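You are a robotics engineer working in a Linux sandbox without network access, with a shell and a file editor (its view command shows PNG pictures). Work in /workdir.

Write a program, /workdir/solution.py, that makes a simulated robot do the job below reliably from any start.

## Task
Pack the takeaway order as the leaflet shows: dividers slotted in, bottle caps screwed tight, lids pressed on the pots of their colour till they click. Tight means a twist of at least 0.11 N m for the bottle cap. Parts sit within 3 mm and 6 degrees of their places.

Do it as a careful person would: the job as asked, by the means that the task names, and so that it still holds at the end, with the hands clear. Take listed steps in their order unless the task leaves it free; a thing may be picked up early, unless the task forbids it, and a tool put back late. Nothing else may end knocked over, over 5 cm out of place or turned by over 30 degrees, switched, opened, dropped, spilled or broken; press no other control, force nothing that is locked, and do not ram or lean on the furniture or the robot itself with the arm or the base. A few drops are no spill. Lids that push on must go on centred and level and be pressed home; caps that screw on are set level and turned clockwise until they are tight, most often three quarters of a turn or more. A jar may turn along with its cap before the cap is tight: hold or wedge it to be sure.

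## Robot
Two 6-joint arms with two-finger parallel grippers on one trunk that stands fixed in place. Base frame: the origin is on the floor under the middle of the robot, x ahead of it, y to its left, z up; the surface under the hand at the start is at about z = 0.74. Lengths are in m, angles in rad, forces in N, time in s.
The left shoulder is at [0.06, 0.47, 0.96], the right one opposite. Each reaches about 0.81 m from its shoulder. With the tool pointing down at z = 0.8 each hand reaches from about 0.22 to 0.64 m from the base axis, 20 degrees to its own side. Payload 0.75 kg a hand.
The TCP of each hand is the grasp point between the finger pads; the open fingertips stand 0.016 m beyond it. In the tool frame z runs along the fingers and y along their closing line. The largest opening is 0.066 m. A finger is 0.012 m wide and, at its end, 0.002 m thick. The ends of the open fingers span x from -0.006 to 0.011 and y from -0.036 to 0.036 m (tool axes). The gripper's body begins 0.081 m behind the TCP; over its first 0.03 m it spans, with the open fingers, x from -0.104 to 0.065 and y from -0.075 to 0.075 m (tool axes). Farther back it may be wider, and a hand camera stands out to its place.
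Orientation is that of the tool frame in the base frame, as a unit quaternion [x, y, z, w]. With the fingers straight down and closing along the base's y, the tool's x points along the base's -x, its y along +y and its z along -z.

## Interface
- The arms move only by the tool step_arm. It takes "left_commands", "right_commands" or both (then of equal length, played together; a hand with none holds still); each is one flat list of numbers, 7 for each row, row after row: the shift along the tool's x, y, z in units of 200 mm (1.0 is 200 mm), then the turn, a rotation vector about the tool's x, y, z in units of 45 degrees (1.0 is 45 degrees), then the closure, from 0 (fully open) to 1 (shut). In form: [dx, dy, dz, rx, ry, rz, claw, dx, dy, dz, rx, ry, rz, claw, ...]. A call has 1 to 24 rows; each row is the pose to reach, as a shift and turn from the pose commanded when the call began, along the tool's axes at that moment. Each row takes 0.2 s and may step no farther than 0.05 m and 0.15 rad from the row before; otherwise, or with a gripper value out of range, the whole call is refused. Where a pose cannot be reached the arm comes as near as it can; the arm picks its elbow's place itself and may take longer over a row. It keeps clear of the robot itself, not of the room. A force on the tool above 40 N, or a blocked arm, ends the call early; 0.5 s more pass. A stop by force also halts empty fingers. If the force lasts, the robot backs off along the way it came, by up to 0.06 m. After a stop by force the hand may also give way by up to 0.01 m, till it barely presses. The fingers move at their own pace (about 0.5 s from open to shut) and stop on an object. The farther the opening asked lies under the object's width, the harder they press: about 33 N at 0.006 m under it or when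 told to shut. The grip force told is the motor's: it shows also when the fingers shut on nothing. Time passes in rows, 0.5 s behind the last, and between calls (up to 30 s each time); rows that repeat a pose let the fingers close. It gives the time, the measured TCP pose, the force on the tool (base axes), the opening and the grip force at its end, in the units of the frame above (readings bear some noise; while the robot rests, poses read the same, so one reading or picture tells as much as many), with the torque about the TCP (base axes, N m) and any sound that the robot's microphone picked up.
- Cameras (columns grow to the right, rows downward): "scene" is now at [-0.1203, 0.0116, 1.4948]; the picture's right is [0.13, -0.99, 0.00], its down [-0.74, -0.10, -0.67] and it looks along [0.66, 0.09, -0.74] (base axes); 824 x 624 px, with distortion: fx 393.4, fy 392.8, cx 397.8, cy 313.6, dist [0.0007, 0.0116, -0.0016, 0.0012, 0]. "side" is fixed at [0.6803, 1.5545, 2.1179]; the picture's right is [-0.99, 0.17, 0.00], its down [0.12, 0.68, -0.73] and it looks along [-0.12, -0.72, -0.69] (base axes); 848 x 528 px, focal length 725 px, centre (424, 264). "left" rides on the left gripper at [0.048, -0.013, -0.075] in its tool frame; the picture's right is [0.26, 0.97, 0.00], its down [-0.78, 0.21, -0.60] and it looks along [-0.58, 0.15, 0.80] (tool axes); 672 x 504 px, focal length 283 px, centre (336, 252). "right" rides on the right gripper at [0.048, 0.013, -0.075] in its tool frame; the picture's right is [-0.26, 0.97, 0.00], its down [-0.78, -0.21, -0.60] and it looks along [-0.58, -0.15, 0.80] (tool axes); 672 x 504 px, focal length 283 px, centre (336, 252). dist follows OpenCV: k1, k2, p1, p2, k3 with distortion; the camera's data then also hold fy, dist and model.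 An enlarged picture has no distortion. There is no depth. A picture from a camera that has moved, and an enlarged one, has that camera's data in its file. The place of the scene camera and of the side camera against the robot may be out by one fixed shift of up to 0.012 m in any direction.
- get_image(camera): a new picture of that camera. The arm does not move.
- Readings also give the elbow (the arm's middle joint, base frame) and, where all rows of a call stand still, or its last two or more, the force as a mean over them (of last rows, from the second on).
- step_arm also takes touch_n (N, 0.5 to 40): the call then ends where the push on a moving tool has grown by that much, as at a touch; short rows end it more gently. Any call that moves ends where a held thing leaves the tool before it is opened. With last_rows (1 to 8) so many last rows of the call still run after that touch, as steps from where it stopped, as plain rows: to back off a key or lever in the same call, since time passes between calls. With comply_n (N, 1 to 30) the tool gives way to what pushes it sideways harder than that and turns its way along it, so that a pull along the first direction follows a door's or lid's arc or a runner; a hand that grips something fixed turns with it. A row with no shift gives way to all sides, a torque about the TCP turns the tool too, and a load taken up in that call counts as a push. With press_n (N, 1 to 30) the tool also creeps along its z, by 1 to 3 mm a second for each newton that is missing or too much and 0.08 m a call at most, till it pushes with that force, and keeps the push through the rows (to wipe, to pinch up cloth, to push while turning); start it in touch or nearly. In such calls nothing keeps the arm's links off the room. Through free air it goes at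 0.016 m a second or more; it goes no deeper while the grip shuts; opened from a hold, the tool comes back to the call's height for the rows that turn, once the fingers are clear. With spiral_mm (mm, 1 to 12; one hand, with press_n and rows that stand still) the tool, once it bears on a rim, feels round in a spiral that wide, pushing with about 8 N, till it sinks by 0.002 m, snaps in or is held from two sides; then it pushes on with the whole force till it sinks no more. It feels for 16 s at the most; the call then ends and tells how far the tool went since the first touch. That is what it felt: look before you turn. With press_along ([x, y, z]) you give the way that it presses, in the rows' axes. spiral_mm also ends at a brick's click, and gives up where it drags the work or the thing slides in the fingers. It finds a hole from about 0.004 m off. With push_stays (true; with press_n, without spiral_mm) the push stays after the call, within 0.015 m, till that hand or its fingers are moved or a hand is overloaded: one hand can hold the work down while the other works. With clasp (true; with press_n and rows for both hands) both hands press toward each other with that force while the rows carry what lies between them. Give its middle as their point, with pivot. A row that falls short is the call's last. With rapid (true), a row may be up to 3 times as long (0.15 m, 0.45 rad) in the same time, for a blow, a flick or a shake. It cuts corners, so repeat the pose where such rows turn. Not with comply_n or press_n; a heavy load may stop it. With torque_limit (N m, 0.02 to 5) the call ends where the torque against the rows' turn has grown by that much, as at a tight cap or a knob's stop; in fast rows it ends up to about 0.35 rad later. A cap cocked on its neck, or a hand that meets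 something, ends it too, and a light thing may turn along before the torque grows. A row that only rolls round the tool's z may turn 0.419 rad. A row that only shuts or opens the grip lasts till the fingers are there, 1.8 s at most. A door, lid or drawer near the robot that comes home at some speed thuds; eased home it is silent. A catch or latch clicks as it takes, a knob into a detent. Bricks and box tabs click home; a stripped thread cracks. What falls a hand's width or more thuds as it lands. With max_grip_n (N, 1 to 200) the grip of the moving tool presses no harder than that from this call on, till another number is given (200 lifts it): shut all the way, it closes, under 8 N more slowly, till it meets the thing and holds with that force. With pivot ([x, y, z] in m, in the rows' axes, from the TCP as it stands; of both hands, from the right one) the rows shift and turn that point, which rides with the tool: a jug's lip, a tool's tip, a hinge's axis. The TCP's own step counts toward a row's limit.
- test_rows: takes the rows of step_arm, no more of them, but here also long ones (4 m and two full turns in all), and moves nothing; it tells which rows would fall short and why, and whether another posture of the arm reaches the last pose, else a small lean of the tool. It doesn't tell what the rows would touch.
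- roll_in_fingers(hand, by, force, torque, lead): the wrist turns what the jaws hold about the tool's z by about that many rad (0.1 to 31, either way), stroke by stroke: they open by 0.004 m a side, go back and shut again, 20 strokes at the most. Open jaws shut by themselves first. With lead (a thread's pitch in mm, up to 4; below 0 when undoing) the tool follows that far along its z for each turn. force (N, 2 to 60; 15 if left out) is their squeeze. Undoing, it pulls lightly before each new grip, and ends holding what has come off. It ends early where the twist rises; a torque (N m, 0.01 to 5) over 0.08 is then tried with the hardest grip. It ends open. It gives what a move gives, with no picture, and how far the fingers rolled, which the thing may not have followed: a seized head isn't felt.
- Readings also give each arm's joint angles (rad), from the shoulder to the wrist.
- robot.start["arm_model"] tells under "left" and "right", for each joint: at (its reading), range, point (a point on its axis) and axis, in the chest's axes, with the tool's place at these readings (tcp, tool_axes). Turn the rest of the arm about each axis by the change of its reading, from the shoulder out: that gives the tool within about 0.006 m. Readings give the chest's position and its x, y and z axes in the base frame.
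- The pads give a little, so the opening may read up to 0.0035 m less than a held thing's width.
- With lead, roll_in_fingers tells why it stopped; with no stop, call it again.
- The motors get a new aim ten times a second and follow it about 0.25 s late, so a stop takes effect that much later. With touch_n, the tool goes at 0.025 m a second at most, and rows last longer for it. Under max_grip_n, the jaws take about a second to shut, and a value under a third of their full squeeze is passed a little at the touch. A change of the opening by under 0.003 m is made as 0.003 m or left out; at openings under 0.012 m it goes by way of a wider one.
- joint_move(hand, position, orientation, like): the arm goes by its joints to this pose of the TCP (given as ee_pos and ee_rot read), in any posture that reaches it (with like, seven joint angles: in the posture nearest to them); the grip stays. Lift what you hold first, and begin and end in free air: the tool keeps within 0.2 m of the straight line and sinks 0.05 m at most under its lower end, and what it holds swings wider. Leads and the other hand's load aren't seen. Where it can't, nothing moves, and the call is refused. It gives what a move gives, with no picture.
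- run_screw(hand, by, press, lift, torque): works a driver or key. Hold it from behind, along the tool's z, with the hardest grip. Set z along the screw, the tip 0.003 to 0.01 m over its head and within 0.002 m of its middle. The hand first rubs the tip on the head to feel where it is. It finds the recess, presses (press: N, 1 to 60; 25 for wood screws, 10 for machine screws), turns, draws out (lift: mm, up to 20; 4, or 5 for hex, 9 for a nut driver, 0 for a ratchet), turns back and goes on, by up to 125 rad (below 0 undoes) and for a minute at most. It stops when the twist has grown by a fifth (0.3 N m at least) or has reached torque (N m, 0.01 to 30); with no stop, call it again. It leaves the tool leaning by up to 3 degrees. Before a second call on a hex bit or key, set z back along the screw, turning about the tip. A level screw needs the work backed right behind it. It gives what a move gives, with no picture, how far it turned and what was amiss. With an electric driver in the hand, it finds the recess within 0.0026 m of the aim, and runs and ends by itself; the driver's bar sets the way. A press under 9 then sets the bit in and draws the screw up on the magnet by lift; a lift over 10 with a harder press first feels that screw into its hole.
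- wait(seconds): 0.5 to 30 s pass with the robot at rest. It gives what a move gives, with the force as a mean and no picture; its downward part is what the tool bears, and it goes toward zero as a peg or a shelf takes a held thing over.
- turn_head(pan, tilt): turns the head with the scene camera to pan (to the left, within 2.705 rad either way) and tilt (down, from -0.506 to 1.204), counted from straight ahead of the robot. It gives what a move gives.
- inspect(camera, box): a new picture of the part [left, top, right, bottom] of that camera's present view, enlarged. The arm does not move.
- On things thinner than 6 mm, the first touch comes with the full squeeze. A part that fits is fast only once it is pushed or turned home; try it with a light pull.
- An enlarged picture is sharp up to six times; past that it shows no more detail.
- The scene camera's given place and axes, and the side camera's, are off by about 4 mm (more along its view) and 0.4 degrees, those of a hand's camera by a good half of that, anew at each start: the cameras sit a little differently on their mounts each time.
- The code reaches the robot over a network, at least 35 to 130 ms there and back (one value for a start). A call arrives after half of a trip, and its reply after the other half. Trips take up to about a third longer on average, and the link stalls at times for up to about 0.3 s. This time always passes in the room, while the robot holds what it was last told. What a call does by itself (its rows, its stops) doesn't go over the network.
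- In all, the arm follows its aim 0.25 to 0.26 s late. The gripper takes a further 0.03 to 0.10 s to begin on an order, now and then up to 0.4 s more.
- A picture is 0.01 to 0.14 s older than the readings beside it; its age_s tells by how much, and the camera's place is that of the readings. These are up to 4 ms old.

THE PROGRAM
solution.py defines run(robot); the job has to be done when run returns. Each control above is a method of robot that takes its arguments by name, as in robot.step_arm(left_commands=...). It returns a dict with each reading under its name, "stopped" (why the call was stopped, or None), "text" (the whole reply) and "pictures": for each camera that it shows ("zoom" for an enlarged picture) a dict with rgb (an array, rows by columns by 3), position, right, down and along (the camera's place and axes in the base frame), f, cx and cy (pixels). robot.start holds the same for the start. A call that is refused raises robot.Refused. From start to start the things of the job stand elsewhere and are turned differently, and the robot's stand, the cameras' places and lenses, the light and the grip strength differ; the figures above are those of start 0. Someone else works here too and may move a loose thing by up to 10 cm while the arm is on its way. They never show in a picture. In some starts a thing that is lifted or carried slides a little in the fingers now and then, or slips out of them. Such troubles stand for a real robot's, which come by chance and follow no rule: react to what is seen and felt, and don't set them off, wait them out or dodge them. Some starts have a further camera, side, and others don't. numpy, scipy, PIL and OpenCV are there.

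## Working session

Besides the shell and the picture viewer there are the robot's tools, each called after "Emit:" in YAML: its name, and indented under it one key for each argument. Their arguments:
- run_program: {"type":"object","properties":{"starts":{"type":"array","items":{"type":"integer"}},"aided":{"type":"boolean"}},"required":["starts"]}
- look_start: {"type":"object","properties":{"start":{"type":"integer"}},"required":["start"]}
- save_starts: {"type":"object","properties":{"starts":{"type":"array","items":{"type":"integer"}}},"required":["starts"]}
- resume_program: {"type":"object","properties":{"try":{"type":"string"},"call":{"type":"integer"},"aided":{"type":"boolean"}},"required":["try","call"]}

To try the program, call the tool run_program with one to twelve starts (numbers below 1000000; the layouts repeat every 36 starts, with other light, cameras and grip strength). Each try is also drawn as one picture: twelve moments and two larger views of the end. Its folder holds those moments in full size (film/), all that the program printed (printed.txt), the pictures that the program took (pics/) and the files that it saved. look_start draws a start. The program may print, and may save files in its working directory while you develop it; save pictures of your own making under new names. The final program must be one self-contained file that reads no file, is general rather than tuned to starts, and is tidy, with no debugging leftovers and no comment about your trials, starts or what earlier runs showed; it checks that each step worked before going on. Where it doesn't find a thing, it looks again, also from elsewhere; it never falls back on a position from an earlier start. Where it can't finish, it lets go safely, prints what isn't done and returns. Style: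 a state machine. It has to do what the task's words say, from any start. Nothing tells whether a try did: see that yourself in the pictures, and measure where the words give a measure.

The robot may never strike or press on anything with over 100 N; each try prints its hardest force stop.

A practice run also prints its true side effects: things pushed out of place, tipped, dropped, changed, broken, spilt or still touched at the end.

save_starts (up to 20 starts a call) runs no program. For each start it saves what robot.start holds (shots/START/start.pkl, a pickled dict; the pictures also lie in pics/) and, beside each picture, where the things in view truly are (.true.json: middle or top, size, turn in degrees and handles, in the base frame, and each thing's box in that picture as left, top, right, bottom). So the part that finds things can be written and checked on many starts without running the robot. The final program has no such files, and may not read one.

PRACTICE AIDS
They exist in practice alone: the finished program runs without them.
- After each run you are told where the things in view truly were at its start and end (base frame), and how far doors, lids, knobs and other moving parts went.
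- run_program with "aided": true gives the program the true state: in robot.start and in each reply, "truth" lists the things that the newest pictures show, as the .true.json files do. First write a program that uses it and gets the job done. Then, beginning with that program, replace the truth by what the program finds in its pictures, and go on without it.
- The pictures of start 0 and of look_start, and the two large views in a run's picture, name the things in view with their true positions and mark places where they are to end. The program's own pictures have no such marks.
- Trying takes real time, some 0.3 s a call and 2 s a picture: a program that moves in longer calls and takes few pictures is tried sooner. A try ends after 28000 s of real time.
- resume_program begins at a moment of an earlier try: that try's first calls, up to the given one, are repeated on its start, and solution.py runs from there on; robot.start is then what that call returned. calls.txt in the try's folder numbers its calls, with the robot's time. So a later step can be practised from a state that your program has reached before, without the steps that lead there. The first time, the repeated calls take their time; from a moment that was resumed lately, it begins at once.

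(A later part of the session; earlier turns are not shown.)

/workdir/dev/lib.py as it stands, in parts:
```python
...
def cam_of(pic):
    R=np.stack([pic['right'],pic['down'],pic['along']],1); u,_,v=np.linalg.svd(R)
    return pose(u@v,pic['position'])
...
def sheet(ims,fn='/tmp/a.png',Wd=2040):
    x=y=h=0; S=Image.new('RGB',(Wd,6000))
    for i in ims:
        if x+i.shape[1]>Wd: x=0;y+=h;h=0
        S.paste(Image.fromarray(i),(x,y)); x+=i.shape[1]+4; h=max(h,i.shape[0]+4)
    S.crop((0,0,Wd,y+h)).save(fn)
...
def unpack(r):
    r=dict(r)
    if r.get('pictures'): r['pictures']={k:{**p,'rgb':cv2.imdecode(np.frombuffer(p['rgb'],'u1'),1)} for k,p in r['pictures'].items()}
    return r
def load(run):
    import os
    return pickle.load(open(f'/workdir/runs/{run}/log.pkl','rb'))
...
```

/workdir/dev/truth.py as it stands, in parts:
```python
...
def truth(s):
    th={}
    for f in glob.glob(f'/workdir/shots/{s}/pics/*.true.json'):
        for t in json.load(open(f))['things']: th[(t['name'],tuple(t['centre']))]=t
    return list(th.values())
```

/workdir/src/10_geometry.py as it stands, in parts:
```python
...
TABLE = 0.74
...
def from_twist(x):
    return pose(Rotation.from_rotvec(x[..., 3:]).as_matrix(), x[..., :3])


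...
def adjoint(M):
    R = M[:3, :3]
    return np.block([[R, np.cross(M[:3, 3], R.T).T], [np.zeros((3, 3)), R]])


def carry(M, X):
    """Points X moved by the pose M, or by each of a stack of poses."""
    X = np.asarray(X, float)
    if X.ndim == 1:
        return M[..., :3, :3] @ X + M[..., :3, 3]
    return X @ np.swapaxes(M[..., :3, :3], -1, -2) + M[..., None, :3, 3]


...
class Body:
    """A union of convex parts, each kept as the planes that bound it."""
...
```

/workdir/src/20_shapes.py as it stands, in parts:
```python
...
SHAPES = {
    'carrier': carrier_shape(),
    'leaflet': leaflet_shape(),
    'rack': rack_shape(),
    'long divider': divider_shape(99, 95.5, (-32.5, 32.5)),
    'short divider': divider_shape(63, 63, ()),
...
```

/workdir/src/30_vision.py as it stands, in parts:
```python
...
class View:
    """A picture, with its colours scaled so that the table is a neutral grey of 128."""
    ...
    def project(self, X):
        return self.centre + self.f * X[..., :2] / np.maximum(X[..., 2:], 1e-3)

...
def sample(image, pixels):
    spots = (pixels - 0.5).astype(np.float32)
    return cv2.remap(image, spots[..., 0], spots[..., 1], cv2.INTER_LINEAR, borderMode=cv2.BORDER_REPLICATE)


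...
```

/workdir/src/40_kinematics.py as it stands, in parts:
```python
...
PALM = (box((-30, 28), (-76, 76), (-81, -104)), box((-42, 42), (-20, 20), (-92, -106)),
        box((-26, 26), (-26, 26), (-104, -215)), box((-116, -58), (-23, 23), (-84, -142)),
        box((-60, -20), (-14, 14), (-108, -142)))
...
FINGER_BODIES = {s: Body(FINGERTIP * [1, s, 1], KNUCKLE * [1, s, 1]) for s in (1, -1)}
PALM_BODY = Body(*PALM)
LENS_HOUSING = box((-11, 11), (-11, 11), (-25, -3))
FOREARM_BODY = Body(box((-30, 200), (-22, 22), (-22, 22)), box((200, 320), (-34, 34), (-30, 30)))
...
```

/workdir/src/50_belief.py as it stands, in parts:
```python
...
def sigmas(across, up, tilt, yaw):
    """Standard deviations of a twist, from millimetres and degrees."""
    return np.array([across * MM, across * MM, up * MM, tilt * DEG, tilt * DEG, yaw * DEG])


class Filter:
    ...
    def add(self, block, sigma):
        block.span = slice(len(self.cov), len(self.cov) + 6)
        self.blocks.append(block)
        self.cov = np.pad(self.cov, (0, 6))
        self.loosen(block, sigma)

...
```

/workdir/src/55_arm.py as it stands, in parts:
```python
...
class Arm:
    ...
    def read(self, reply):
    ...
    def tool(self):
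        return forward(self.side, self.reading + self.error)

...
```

```bash
cd /workdir && ls src && cat src/0*.py src/50_belief.py src/55_arm.py src/60_world.py
```

```text
10_geometry.py
20_shapes.py
30_vision.py
40_kinematics.py
50_belief.py
55_arm.py
60_world.py


# ------------------------------------------------------------------------------------------------------ belief

def sigmas(across, up, tilt, yaw):
    """Standard deviations of a twist, from millimetres and degrees."""
    return np.array([across * MM, across * MM, up * MM, tilt * DEG, tilt * DEG, yaw * DEG])


class Filter:
    """Error-state Kalman filter over blocks of six values."""

    def __init__(self):
        self.cov = np.zeros((0, 0))
        self.blocks = []

    def add(self, block, sigma):
        block.span = slice(len(self.cov), len(self.cov) + 6)
        self.blocks.append(block)
        self.cov = np.pad(self.cov, (0, 6))
        self.loosen(block, sigma)

    def loosen(self, block, sigma, keep=1.0):
        """Adds uncertainty to a block, of which only the share `keep` is remembered."""
        self.cov[block.span] *= keep
        self.cov[:, block.span] *= keep
        self.cov[block.span, block.span] += np.diag(np.square(sigma))

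    def update(self, A, weight, pull):
        cross = self.cov @ A.T
        gain = cross @ inv(np.eye(6) + weight @ A @ cross)
        self.cov -= gain @ weight @ cross.T
        self.cov = (self.cov + self.cov.T) / 2
        change = gain @ pull
        for block in self.blocks:
            block.nudge(change[block.span])


class JointError:
    """By how much an arm's joints truly stand beyond their readings."""

    def __init__(self, belief, sigma):
        self.value = np.zeros(6)
        belief.add(self, sigma)

    def nudge(self, change):
        self.value = self.value + change


class Frame:
    """An uncertain pose, in the base frame or in that of the hand that carries it."""

    def __init__(self, belief, local, sigma, hand=None):
        self.local, self.hand = local, hand
        belief.add(self, sigma)

    def nudge(self, change):
        self.local = self.local @ from_twist(change)

    @property
    def pose(self):
        return self.local if self.hand is None else self.hand.tool @ self.local

    def sensitivity(self, size):
        """How the filter's values move this frame, as twists in the base frame."""
        J = np.zeros((6, size)) if self.hand is None else self.hand.sensitivity(size)
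        J[:, self.span] = adjoint(self.pose)
        return J


class Thing(Frame):
    def __init__(self, belief, kind):
        super().__init__(belief, np.eye(4), sigmas(1, 1, 1, 1))
        self.kind, self.shape = kind, SHAPES[kind]
        self.known = False          # whether its pose can be trusted
        self.slot = None            # its place in the carrier, once it is there
        self.fit = None             # how it showed in the latest picture that should have shown it


class Camera(Frame):
    def __init__(self, belief, name, local, sigma, hand=None):
        super().__init__(belief, local, sigma, hand)
        self.name = name
        self.lens = self.grey = None


# --------------------------------------------------------------------------------------------------------- arm

JOINT_BIAS = np.array([1.5, 2.0, 2.0, 2.5, 2.5, 3.5]) * DEG
JOINT_DRIFT = np.array([0.15, 0.3, 0.3, 0.3, 0.3, 0.25]) * DEG
FRICTION = np.array([4.0, 11.0, 9.0, 3.5, 5.0, 4.5]) * 1e-3     # by how much each joint trails its command, rad


def blend(a, b, t):
    """The pose at share t of the way from a to b, with the wrist's centre going straight."""
    R = a[:3, :3] @ Rotation.from_rotvec(t * to_twist(inv(a) @ b)[3:]).as_matrix()
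    wrist = (1 - t) * carry(a, [0, 0, -HAND]) + t * carry(b, [0, 0, -HAND])
    return pose(R, wrist + HAND * R[:, 2])


def length_in_rows(a, b, stride, swing):
    x = to_twist(inv(a) @ b)
    return max(norm(x[:3]) / stride, norm(x[3:]) / swing)


def resample(path, stride, swing, ease=False):
    """Evenly timed poses along a path, without its first one."""
    run = np.r_[0, np.cumsum([length_in_rows(a, b, stride, swing) + 1e-6 for a, b in zip(path, path[1:])])]
    if ease:
        t = np.linspace(0, 1, int(np.ceil(1.5 * run[-1])) + 2)[1:]
        marks = run[-1] * t * t * (3 - 2 * t)
    else:
        marks = np.concatenate([np.linspace(a, b, int(np.ceil(b - a)) + 1)[1:] for a, b in zip(run, run[1:])])
    legs = np.clip(np.searchsorted(run, marks - 1e-9) - 1, 0, len(path) - 2)
    return [blend(path[k], path[k + 1], (m - run[k]) / (run[k + 1] - run[k])) for k, m in zip(legs, marks)]


class Arm:
    """One arm: where it truly is, and moves that make up for the friction in its joints."""

    def __init__(self, world, name):
        self.world, self.name, self.side = world, name, SIDES[name]
        self.bias = JointError(world.belief, JOINT_BIAS)
        self.drift = JointError(world.belief, JOINT_DRIFT)
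        mount = from_twist(np.array(CAMERA_MOUNTS[name]))
        self.camera = Camera(world.belief, name, mount, sigmas(3, 4, 0.3, 0.3), self)
        self.palm = Body(*PALM, carry(mount, LENS_HOUSING))
        self.reading = None
        self.lag = np.zeros(6)          # command minus reading
        self.claw = 0.0
        self.held = None

    def read(self, reply):
        q = np.delete(reply[self.name + '_joint angles'], 2)
        _, _, tool, axes, points = link_poses(self.side, q)
        J = np.cross(axes, tool[:3, 3] - points).T
        q = q + J.T @ np.linalg.solve(J @ J.T + 0.01 * np.eye(3), reply[self.name + '_ee_pos'] - tool[:3, 3])
        if self.reading is not None:
            way = norm((q - self.reading) * [1, 1, 1, 0.6, 0.6, 0.4])
            keep = np.exp(-way / 1.2) if way > 2e-3 else 1.0
            self.drift.value = self.drift.value * keep
            self.world.belief.loosen(self.drift, JOINT_DRIFT * np.sqrt(1 - keep ** 2), keep)
        self.reading = q
        self.opening = reply[self.name + '_grip_width']
        self.force = np.array(reply[self.name + '_contact_force'])
        self.torque = np.array(reply[self.name + '_ft_torque'])

    @property
    def error(self):
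        return self.bias.value + self.drift.value

    @property
    def tool(self):
        return forward(self.side, self.reading + self.error)

    def sensitivity(self, size):
        _, _, _, axes, points = link_poses(self.side, self.reading + self.error)
        J = np.zeros((6, size))
        J[:, self.bias.span] = J[:, self.drift.span] = np.c_[np.cross(points, axes), axes].T
        return J

    def finger(self, s):
        return self.tool @ shift(y=s * self.opening / 2)

    def bodies(self):
        upper, forearm, tool, _, _ = link_poses(self.side, self.reading + self.error)
        return [(FINGER_BODIES[1], self.finger(1)), (FINGER_BODIES[-1], self.finger(-1)), (self.palm, tool),
                (FOREARM_BODY, forearm), (UPPER_ARM_BODY, upper)]

    def joints_for(self, tools):
        return inverse(self.side, np.asarray(tools)) - self.error

    def reaches(self, tools, margin=0.0):
        q = self.joints_for(tools)
        return np.all((q >= JOINT_LOW + margin) & (q <= JOINT_HIGH - margin), -1)

    def send(self, commands, **options):
        """Plays commanded poses, given as they would read, in one call."""
        start = inv(forward(self.side, self.reading + self.lag))
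        rows = [np.r_[to_twist(start @ c) / np.repeat([0.2, np.pi / 4], 3), self.claw] for c in commands]
        reply = self.world.robot.step_arm(**{self.name + '_commands': np.ravel(rows).tolist()}, **options)
        self.world.read(reply)
        return reply

    def follow(self, tools, touching=False, hold=0, **options):
        """Takes the tool through true poses. Each joint is led by as much as it trails in its direction."""
        last, lag, commands = self.reading, self.lag, [forward(self.side, self.reading + self.lag)]
        marks = []
        for q in self.joints_for(tools):
            way = np.sign(q - last) * (np.abs(q - last) > 6e-4)
            lead = FRICTION if touching else np.clip(way * lag, FRICTION, 1.6 * FRICTION)
            lag = np.where(way == 0, lag, way * lead)
            last = np.where(way == 0, last, q)
            steps = resample([commands[-1], forward(self.side, last + lag)], 0.046, 0.14)
            commands += steps
            marks += [(last, way)] * len(steps)
        commands, marks = commands[1:] + commands[-1:] * hold, marks + marks[-1:] * hold
        for k in range(0, len(commands), 24):
            before, part = self.reading, commands[k:k + 24]
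            reply = self.send(part, **options)
            self.note_lag(part[-1], before, marks[k:k + 24], touching, reply['stopped'])
            if reply['stopped']:
                break
        return reply

    def note_lag(self, command, before, marks, touching, stopped):
        self.lag = wrap(inverse(self.side, command) - self.reading)
        if stopped:
            self.lag = np.zeros(6)
        elif not touching:
            run, sign, last = np.zeros(6), np.zeros(6), before
            for q, way in marks[:-1] + [(self.reading, marks[-1][1])]:
                turned = (way != 0) & (way != sign)
                run, sign = np.where(turned, 0, run) + q - last, np.where(turned, way, sign)
                last = q
            far = sign * run > 0.03
            self.lag = np.where(far, sign * FRICTION, np.clip(self.lag, -1.6 * FRICTION, 1.6 * FRICTION))

    def go(self, path, gentle=False, **options):
        tools = resample([self.tool] + list(path), 0.036, 0.12, gentle)
        return self.follow(tools, **options)

    def set_opening(self, opening):
        self.claw = float(np.clip(1 - opening / OPENING, 0, 1))

    def grip(self, opening, **options):
        self.set_opening(opening)
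        return self.send([forward(self.side, self.reading + self.lag)], **options)


# ------------------------------------------------------------------------------------------------------- world

INVENTORY = (['carrier', 'leaflet', 'rack', 'long divider'] + 2 * ['short divider'] + 3 * ['bottle']
             + [c + part for part in (' pot', ' lid') for c in SAUCES] + 2 * ['toast'] + 3 * ['cap'])


def given_pose(picture):
    u, _, v = np.linalg.svd(np.stack([picture['right'], picture['down'], picture['along']], 1))
    return pose(u @ v, picture['position'])


class World:
    """What is known of the robot and the things, and the looking that keeps it up to date."""

    def __init__(self, robot):
        self.robot = robot
        self.rng = np.random.default_rng(0)
        self.belief = Filter()
        self.arms = [Arm(self, name) for name in SIDES]
        pictures = robot.start['pictures']
        self.scene = Camera(self.belief, 'scene', given_pose(pictures['scene']), sigmas(8, 10, 0.5, 0.5))
        for camera in [self.scene] + [arm.camera for arm in self.arms]:
            camera.lens = View(pictures[camera.name], np.ones(3))
            camera.lens.rgb = None
            camera.grey = np.full(3, 128.0)
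        self.things = [Thing(self.belief, kind) for kind in INVENTORY]
        self.carrier = self.things[0]
        self.read(robot.start)

    def read(self, reply):
        for arm in self.arms:
            arm.read(reply)

    def photograph(self, camera, around=None):
        """A new picture, enlarged to the part that shows some points if they are given."""
        lens = camera.lens
        if around is None:
            return self.robot.get_image(camera=camera.name)['pictures'][camera.name]
        pixels = lens.project(carry(inv(camera.pose), around))
        low, high = np.clip(pixels.min(0), 0, lens.size), np.clip(pixels.max(0), 0, lens.size)
        size = lens.size * np.clip(((high - low + 12) / lens.size).max(), 1 / 5, 0.98)
        low = np.clip((low + high - size) / 2, 0, lens.size - size)
        corners = [int(round(v)) for v in (*low, *(low + size))]
        return self.robot.inspect(camera=camera.name, box=corners)['pictures']['zoom']cat: 'src/0*.py': No such file or directory
```

```bash
cd /workdir && cat dev/lib.py dev/rec.py dev/x_survey.py dev/build.sh dev/truth.py; ls runs; ls runs/006_start0
```

```text
"""Loads the source modules into one namespace, plus drawing helpers."""
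import glob, sys, pickle, json, time
from PIL import Image
for _f in sorted(glob.glob('/workdir/src/[0-9]*.py')): exec(compile(open(_f).read(),_f,'exec'))
np.set_printoptions(precision=4, suppress=True, linewidth=200)
def cam_of(pic):
    R=np.stack([pic['right'],pic['down'],pic['along']],1); u,_,v=np.linalg.svd(R)
    return pose(u@v,pic['position'])
def draw_edges(im,view,edges,k=1,col=None):
    off=edges.offsets(view,1.5) if len(edges) else []
    for p,o in zip(edges.pixels,off):
        c=col or ((0,255,0) if abs(o)<0.9 else (255,0,255))
        cv2.circle(im,(int((p[0]*k-.5)*16),int((p[1]*k-.5)*16)),int(11*max(1,k*0.7)),c,-1,cv2.LINE_AA,4)
    return im
def sheet(ims,fn='/tmp/a.png',Wd=2040):
    x=y=h=0; S=Image.new('RGB',(Wd,6000))
    for i in ims:
        if x+i.shape[1]>Wd: x=0;y+=h;h=0
        S.paste(Image.fromarray(i),(x,y)); x+=i.shape[1]+4; h=max(h,i.shape[0]+4)
    S.crop((0,0,Wd,y+h)).save(fn)
def label(im,t,y=14,c=(255,255,0)):
    cv2.putText(im,str(t),(3,y),0,0.45,(0,0,0),3); cv2.putText(im,str(t),(3,y),0,0.45,c,1); return im
def plot(series,W=1000,H=230,title='',x=None):
    im=np.full((H,W,3),255,'u1'); lo=min(np.nanmin(s) for s in series); hi=max(np.nanmax(s) for s in series)+1e-9
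    for k,s in enumerate(series):
        xs=np.arange(len(s)) if x is None else np.asarray(x); xs=(xs-xs.min())/(np.ptp(xs)+1e-9)
        p=np.c_[60+xs*(W-70),H-8-(np.asarray(s)-lo)/(hi-lo)*(H-16)].astype('i4'); c=[(200,0,0),(0,0,220),(0,150,0),(200,130,0)][k%4]
        if x is None: cv2.polylines(im,[p],False,c,1,cv2.LINE_AA)
        for u in p: cv2.circle(im,tuple(map(int,u)),2,c,-1)
    for t in np.linspace(lo,hi,5): cv2.putText(im,'%.3g'%t,(0,int(H-4-(t-lo)/(hi-lo)*(H-16))),0,0.4,(0,0,0))
    if x is not None: title+=' x %.3g..%.3g'%(np.min(x),np.max(x))
    cv2.putText(im,title,(70,14),0,0.45,(0,0,0)); return im
def unpack(r):
    r=dict(r)
    if r.get('pictures'): r['pictures']={k:{**p,'rgb':cv2.imdecode(np.frombuffer(p['rgb'],'u1'),1)} for k,p in r['pictures'].items()}
    return r
def load(run):
    import os
    return pickle.load(open(f'/workdir/runs/{run}/log.pkl','rb'))
def qread(r,name):
    side=SIDES[name]; q=np.delete(r[name+'_joint angles'],2); _,_,tool,axes,points=link_poses(side,q); J=np.cross(axes,tool[:3,3]-points).T
    return q+J.T@np.linalg.solve(J@J.T+0.01*np.eye(3),r[name+'_ee_pos']-tool[:3,3])


# ---- development harness
import pickle, time
np.set_printoptions(precision=4, suppress=True, linewidth=200)
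class Recorder:
    def __init__(s, robot):
        s.robot=robot; s.start=robot.start; s.Refused=robot.Refused; s.log=[('start',{},s.pack(robot.start))]; s.truth=robot.start.get('truth'); s.n=0; s.spent=0
    def pack(s,r):
        r=dict(r)
        if r.get('pictures'): r['pictures']={k:{**p,'rgb':cv2.imencode('.png',p['rgb'],[cv2.IMWRITE_PNG_COMPRESSION,1])[1].tobytes()} for k,p in r['pictures'].items()}
        return r
    def __getattr__(s,name):
        f=getattr(s.robot,name)
        def call(**kw):
            t=time.time(); r=f(**kw); s.spent+=time.time()-t; s.n+=1; s.log.append((name,kw,s.pack(r)))
            if 'truth' in r: s.truth=r['truth']
            return r
        return call
    def save(s,**extra):
        pickle.dump(dict(log=s.log,**extra),open('log.pkl','wb'))
def watch_pose(arm,target,at):
    d=np.asarray(target)-at; return pose(pointing(np.arctan2(d[1],d[0]),np.arctan2(np.hypot(*d[:2]),-d[2])-22*DEG),at)
def run(robot):
    t0=time.time(); robot=Recorder(robot); w=World(robot); notes=[]
    for a in w.arms:
        T=watch_pose(a,[0.43,0.08,0.76],np.array([0.25,0.48*a.side,1.10])); print(a.reaches(T),a.joints_for(T))
        a.go([T]); print(to_twist(inv(T)@a.tool)*1000)
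    for y0,y1 in ((-0.62,-0.1),(-0.22,0.38),(0.26,0.84)):
        w.photograph(w.scene,box((200,800),(y0*1000,y1*1000),(740,800)))
    w.photograph(w.scene,box((200,800),(-600,820),(740,860)))
    for a in w.arms:
        w.photograph(a.camera)
        w.photograph(a.camera,box((280,600),(-100,260),(740,780)))
        for p,h,l in (([0.42,0.30,0.96],-0.6,0.0),([0.48,0.42,0.96],0.2,0.3),([0.34,0.2,0.95],-1.9,0.1)):
            T=pose(pointing(h*a.side,l),np.array(p)*[1,a.side,1])
            errs=[]
            for k in range(4):
                a.go([T]); errs.append(to_twist(inv(T)@a.tool)*1000)
            print(a.name,[ (round(norm(e[:3]),1),round(norm(e[3:]),1)) for e in errs])
            w.photograph(a.camera)
        a.go([watch_pose(a,[0.43,0.08,0.76],np.array([0.25,0.48*a.side,1.10]))])
    robot.save(); print('time',t0%10000,time.time()-t0,robot.spent,robot.n)
#!/bin/bash
# build.sh [extra files]: solution.py = src + extra
cd /workdir; cat src/[0-9]*.py "$@" > solution.py; python3 -m py_compile solution.py && wc -l solution.py
import json,glob,numpy as np
def truth(s):
    th={}
    for f in glob.glob(f'/workdir/shots/{s}/pics/*.true.json'):
        for t in json.load(open(f))['things']: th[(t['name'],tuple(t['centre']))]=t
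    return list(th.values())
002_start0
003_start0
004_start0
005_start0
006_start0
006_start1
006_start2
006_start3
007_start5
calls.txt
film
film.png
log.pkl
pics
printed.txt
solution.py
```

```bash
cd /workdir && cat > /tmp/v.py <<'E'
exec(open('/workdir/dev/lib.py').read())
L=load('006_start1')['log']
for i,(m,k,r) in enumerate(L):
    if r.get('pictures'): print(i,m,k,{c:(p['f'],p.get('age_s')) for c,p in r['pictures'].items()}, len(r.get('truth',[])))
pics=[list(unpack(r)['pictures'].values())[0]['rgb'] for m,k,r in L[1:] if r.get('pictures')]
sheet(pics[:4]+pics[4:10],Wd=2040)
print(L[0][2]['truth'][0])
E
python3 /tmp/v.py
```

```text
0 start {} {'scene': (397.4, 0.134), 'right': (282.9, 0.113), 'left': (282.9, 0.109), 'side': (725.3, 0.12)} 16
3 inspect {'camera': 'scene', 'box': [437, 243, 759, 487]} {'zoom': (1017.1, 0.14)} 16
4 inspect {'camera': 'scene', 'box': [193, 231, 533, 489]} {'zoom': (962.0, 0.118)} 16
5 inspect {'camera': 'scene', 'box': [0, 228, 334, 481]} {'zoom': (980.8, 0.128)} 16
6 inspect {'camera': 'scene', 'box': [0, 36, 776, 624]} {'zoom': (423.8, 0.139)} 16
7 get_image {'camera': 'left'} {'left': (282.9, 0.114)} 16
8 inspect {'camera': 'left', 'box': [203, 63, 445, 245]} {'zoom': (783.3, 0.137)} 16
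13 get_image {'camera': 'left'} {'left': (282.9, 0.112)} 16
18 get_image {'camera': 'left'} {'left': (282.9, 0.109)} 16
23 get_image {'camera': 'left'} {'left': (282.9, 0.115)} 16
25 get_image {'camera': 'right'} {'right': (282.9, 0.114)} 16
26 inspect {'camera': 'right', 'box': [256, 93, 438, 230]} {'zoom': (1040.6, 0.127)} 16
31 get_image {'camera': 'right'} {'right': (282.9, 0.111)} 16
36 get_image {'camera': 'right'} {'right': (282.9, 0.125)} 16
41 get_image {'camera': 'right'} {'right': (282.9, 0.13)} 16
{'name': 'takeaway carrier', 'centre': [0.436, 0.111, 0.757], 'size': [0.276, 0.133, 0.034], 'yaw': 68.0, 'tilt': 0, 'foot_top_z': [0.74, 0.774]}
```

View /tmp/a.png

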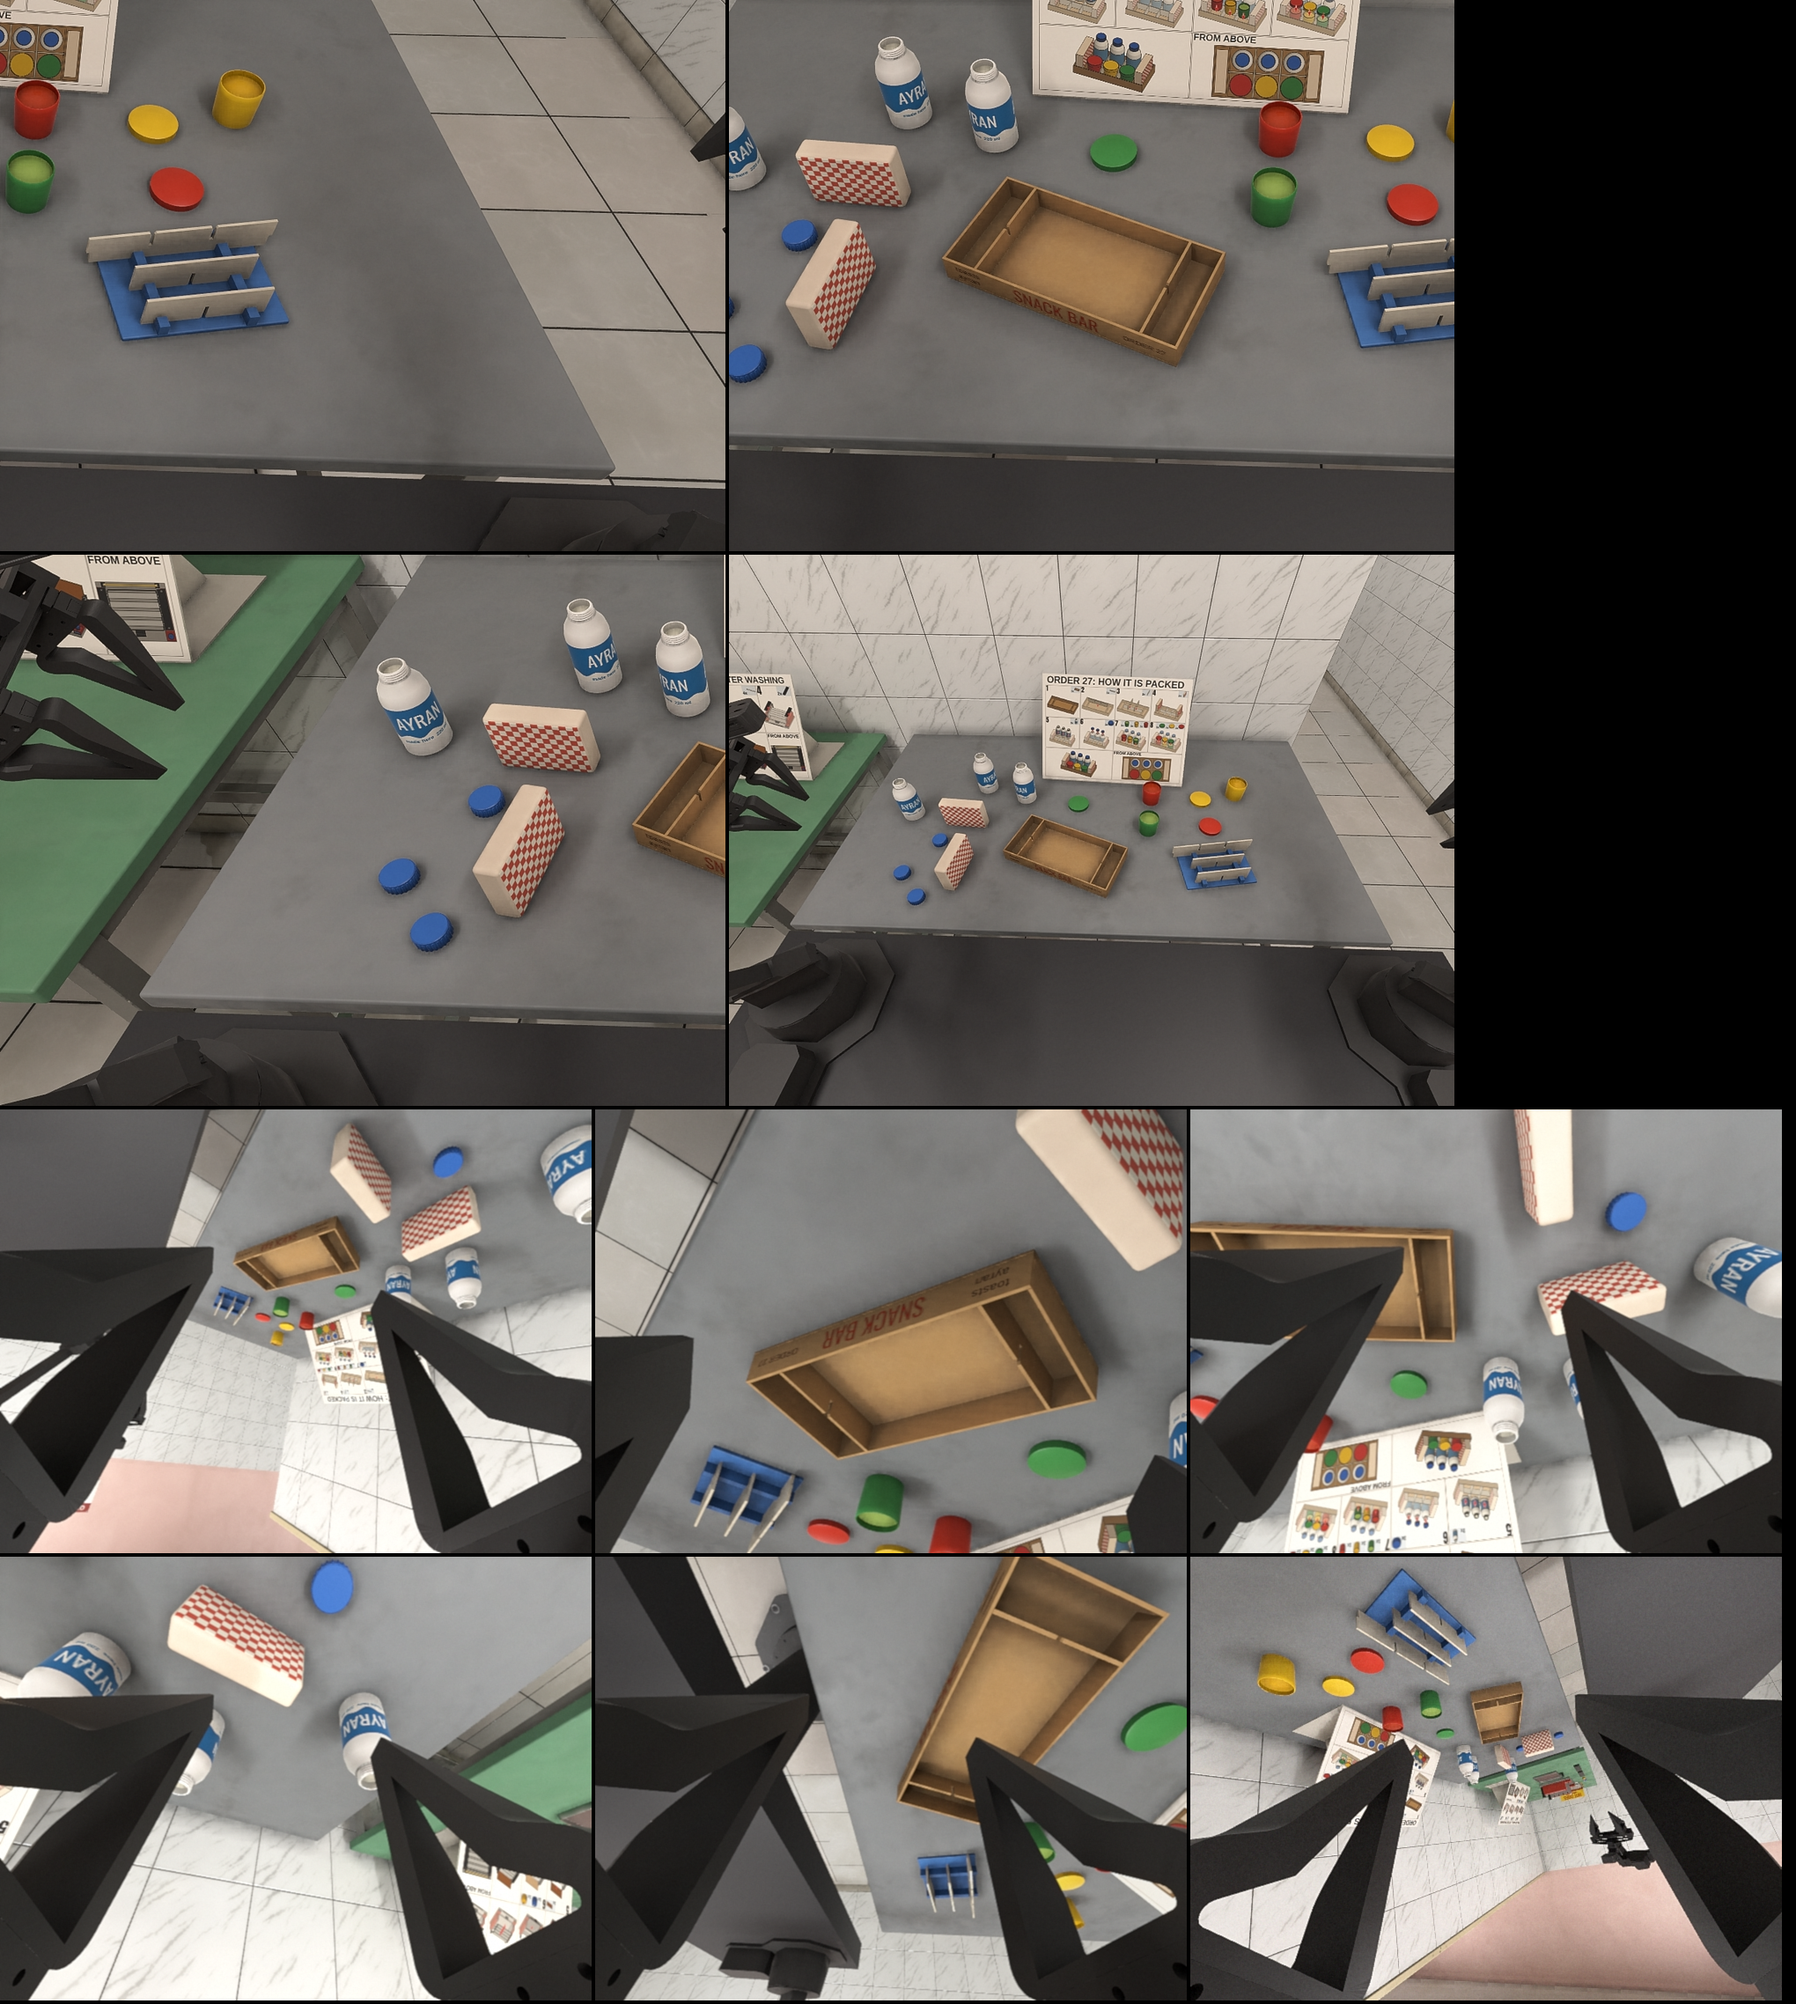

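```bash
cd /workdir && python3 - <<'E'
import re
p='src/50_belief.py'; s=open(p).read()
a=s.index('class Frame:')
s=s[:a]+'''class Frame:
    """An uncertain pose, in the base frame or in that of a parent that carries it."""

    def __init__(self, belief, local, sigma, parent=None):
        self.belief, self.local, self.parent = belief, local, parent
        belief.add(self, sigma)

    def nudge(self, change):
        self.local = self.local @ from_twist(change)

    @property
    def pose(self):
        return self.local if self.parent is None else self.parent.pose @ self.local

    @property
    def position(self):
        return self.pose[:3, 3]

    def sensitivity(self):
        """How the filter's values move this frame, as twists in the base frame."""
        J = np.zeros((6, len(self.belief.cov))) if self.parent is None else self.parent.sensitivity()
        J[:, self.span] = adjoint(self.pose)
        return J

    def sensitivity_from(self, other):
        """How they move it against another frame, as twists in its own frame."""
        return adjoint(inv(self.pose)) @ (self.sensitivity() - (0 if other is None else other.sensitivity()))

    def doubt(self, other):
        A = self.sensitivity_from(other)
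        return A @ self.belief.cov @ A.T

    def attach(self, parent):
        """Hands the frame over to another parent without moving it."""
        A, cov = self.sensitivity_from(parent), self.belief.cov
        cov[self.span] = A @ cov
        cov[:, self.span] = cov @ A.T
        self.local, self.parent = (self.pose if parent is None else inv(parent.pose) @ self.pose), parent

    def reset(self, parent, local, sigma):
        self.parent, self.local = parent, local
        self.belief.loosen(self, sigma, 0.0)

    def loosen(self, sigma):
        self.belief.loosen(self, sigma)

    def rides_on(self, other):
        return self.parent is other or isinstance(self.parent, Frame) and self.parent.rides_on(other)


class Thing(Frame):
    def __init__(self, belief, kind):
        super().__init__(belief, np.eye(4), sigmas(1, 1, 1, 1))
        self.kind, self.shape = kind, SHAPES[kind]
        self.known = False          # whether its pose can be trusted
        self.slot = None            # its place in the carrier, once it is there
        self.fit = None             # how it showed in the latest picture that should have shown it


class Camera(Frame):
    def __init__(self, belief, name, local, sigma, parent=None):
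        super().__init__(belief, local, sigma, parent)
        self.name = name
        self.lens = self.grey = None
'''
open(p,'w').write(s)
p='src/55_arm.py'; s=open(p).read()
s=s.replace('''    def tool(self):
        return forward''','''    def pose(self):
        return forward''').replace('self.tool','self.pose')
s=s.replace('def sensitivity(self, size):','def sensitivity(self):').replace('J = np.zeros((6, size))','J = np.zeros((6, len(self.world.belief.cov)))')
open(p,'w').write(s)
p='src/40_kinematics.py'; s=open(p).read()
s=s.replace('PALM_BODY = Body(*PALM)\n','')
open(p,'w').write(s)
E
cat > /tmp/col.py <<'E'
exec(open('/workdir/dev/lib.py').read())
exec(open('/workdir/dev/truth.py').read())
import collections
S=collections.defaultdict(list)
ims=[]
for s in range(18):
    st=pickle.load(open(f'/workdir/shots/{s}/start.pkl','rb')); p=st['pictures']['scene']; C=cam_of(p)
    v=View(p,np.full(3,128.))
    g=np.array([[x,y,TABLE] for x in np.arange(.3,.72,.02) for y in np.arange(-.35,.6,.02)])
    px=v.project(carry(inv(C),g)); c=sample(v.rgb,px[None])[0]; grey=np.median(c,0)
    lum=c.mean(1)/grey.mean(); neutral=np.abs(c/c.mean(1)[:,None]-grey/grey.mean()).max(1)<.05
    print(s,grey.round(),np.percentile(lum[neutral],[10,30,70,85]).round(2))
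    ims.append(np.clip(p['rgb']*(128/grey),0,255).astype('u1')[190:480,60:740])
sheet(ims,Wd=2060)
E
python3 /tmp/col.py
```

```text
0 [106. 105. 102.] [0.77 0.97 1.04 1.09]
1 [109. 103.  97.] [0.81 0.95 1.08 1.1 ]
2 [90. 91. 93.] [0.56 0.94 1.09 1.12]
3 [109. 104. 100.] [0.83 0.97 1.07 1.14]
4 [93. 89. 86.] [0.74 0.96 1.07 1.1 ]
5 [132. 131. 130.] [0.77 0.95 1.04 1.08]
6 [121. 114. 105.] [0.72 0.93 1.09 1.17]
7 [93. 97. 97.] [0.77 0.95 1.06 1.11]
8 [100.  98.  96.] [0.75 0.96 1.08 1.12]
9 [137. 138. 133.] [0.77 0.96 1.06 1.1 ]
10 [98. 94. 89.] [0.52 0.93 1.09 1.13]
11 [122. 122. 116.] [0.81 0.95 1.07 1.13]
12 [112. 110. 110.] [0.85 0.97 1.05 1.1 ]
13 [104.  98.  88.] [0.75 0.95 1.1  1.14]
14 [ 97. 100. 104.] [0.68 0.93 1.06 1.11]
15 [102.  97.  88.] [0.76 0.94 1.07 1.11]
16 [100.  96.  93.] [0.67 0.92 1.09 1.15]
17 [94. 93. 93.] [0.82 0.97 1.06 1.1 ]
```

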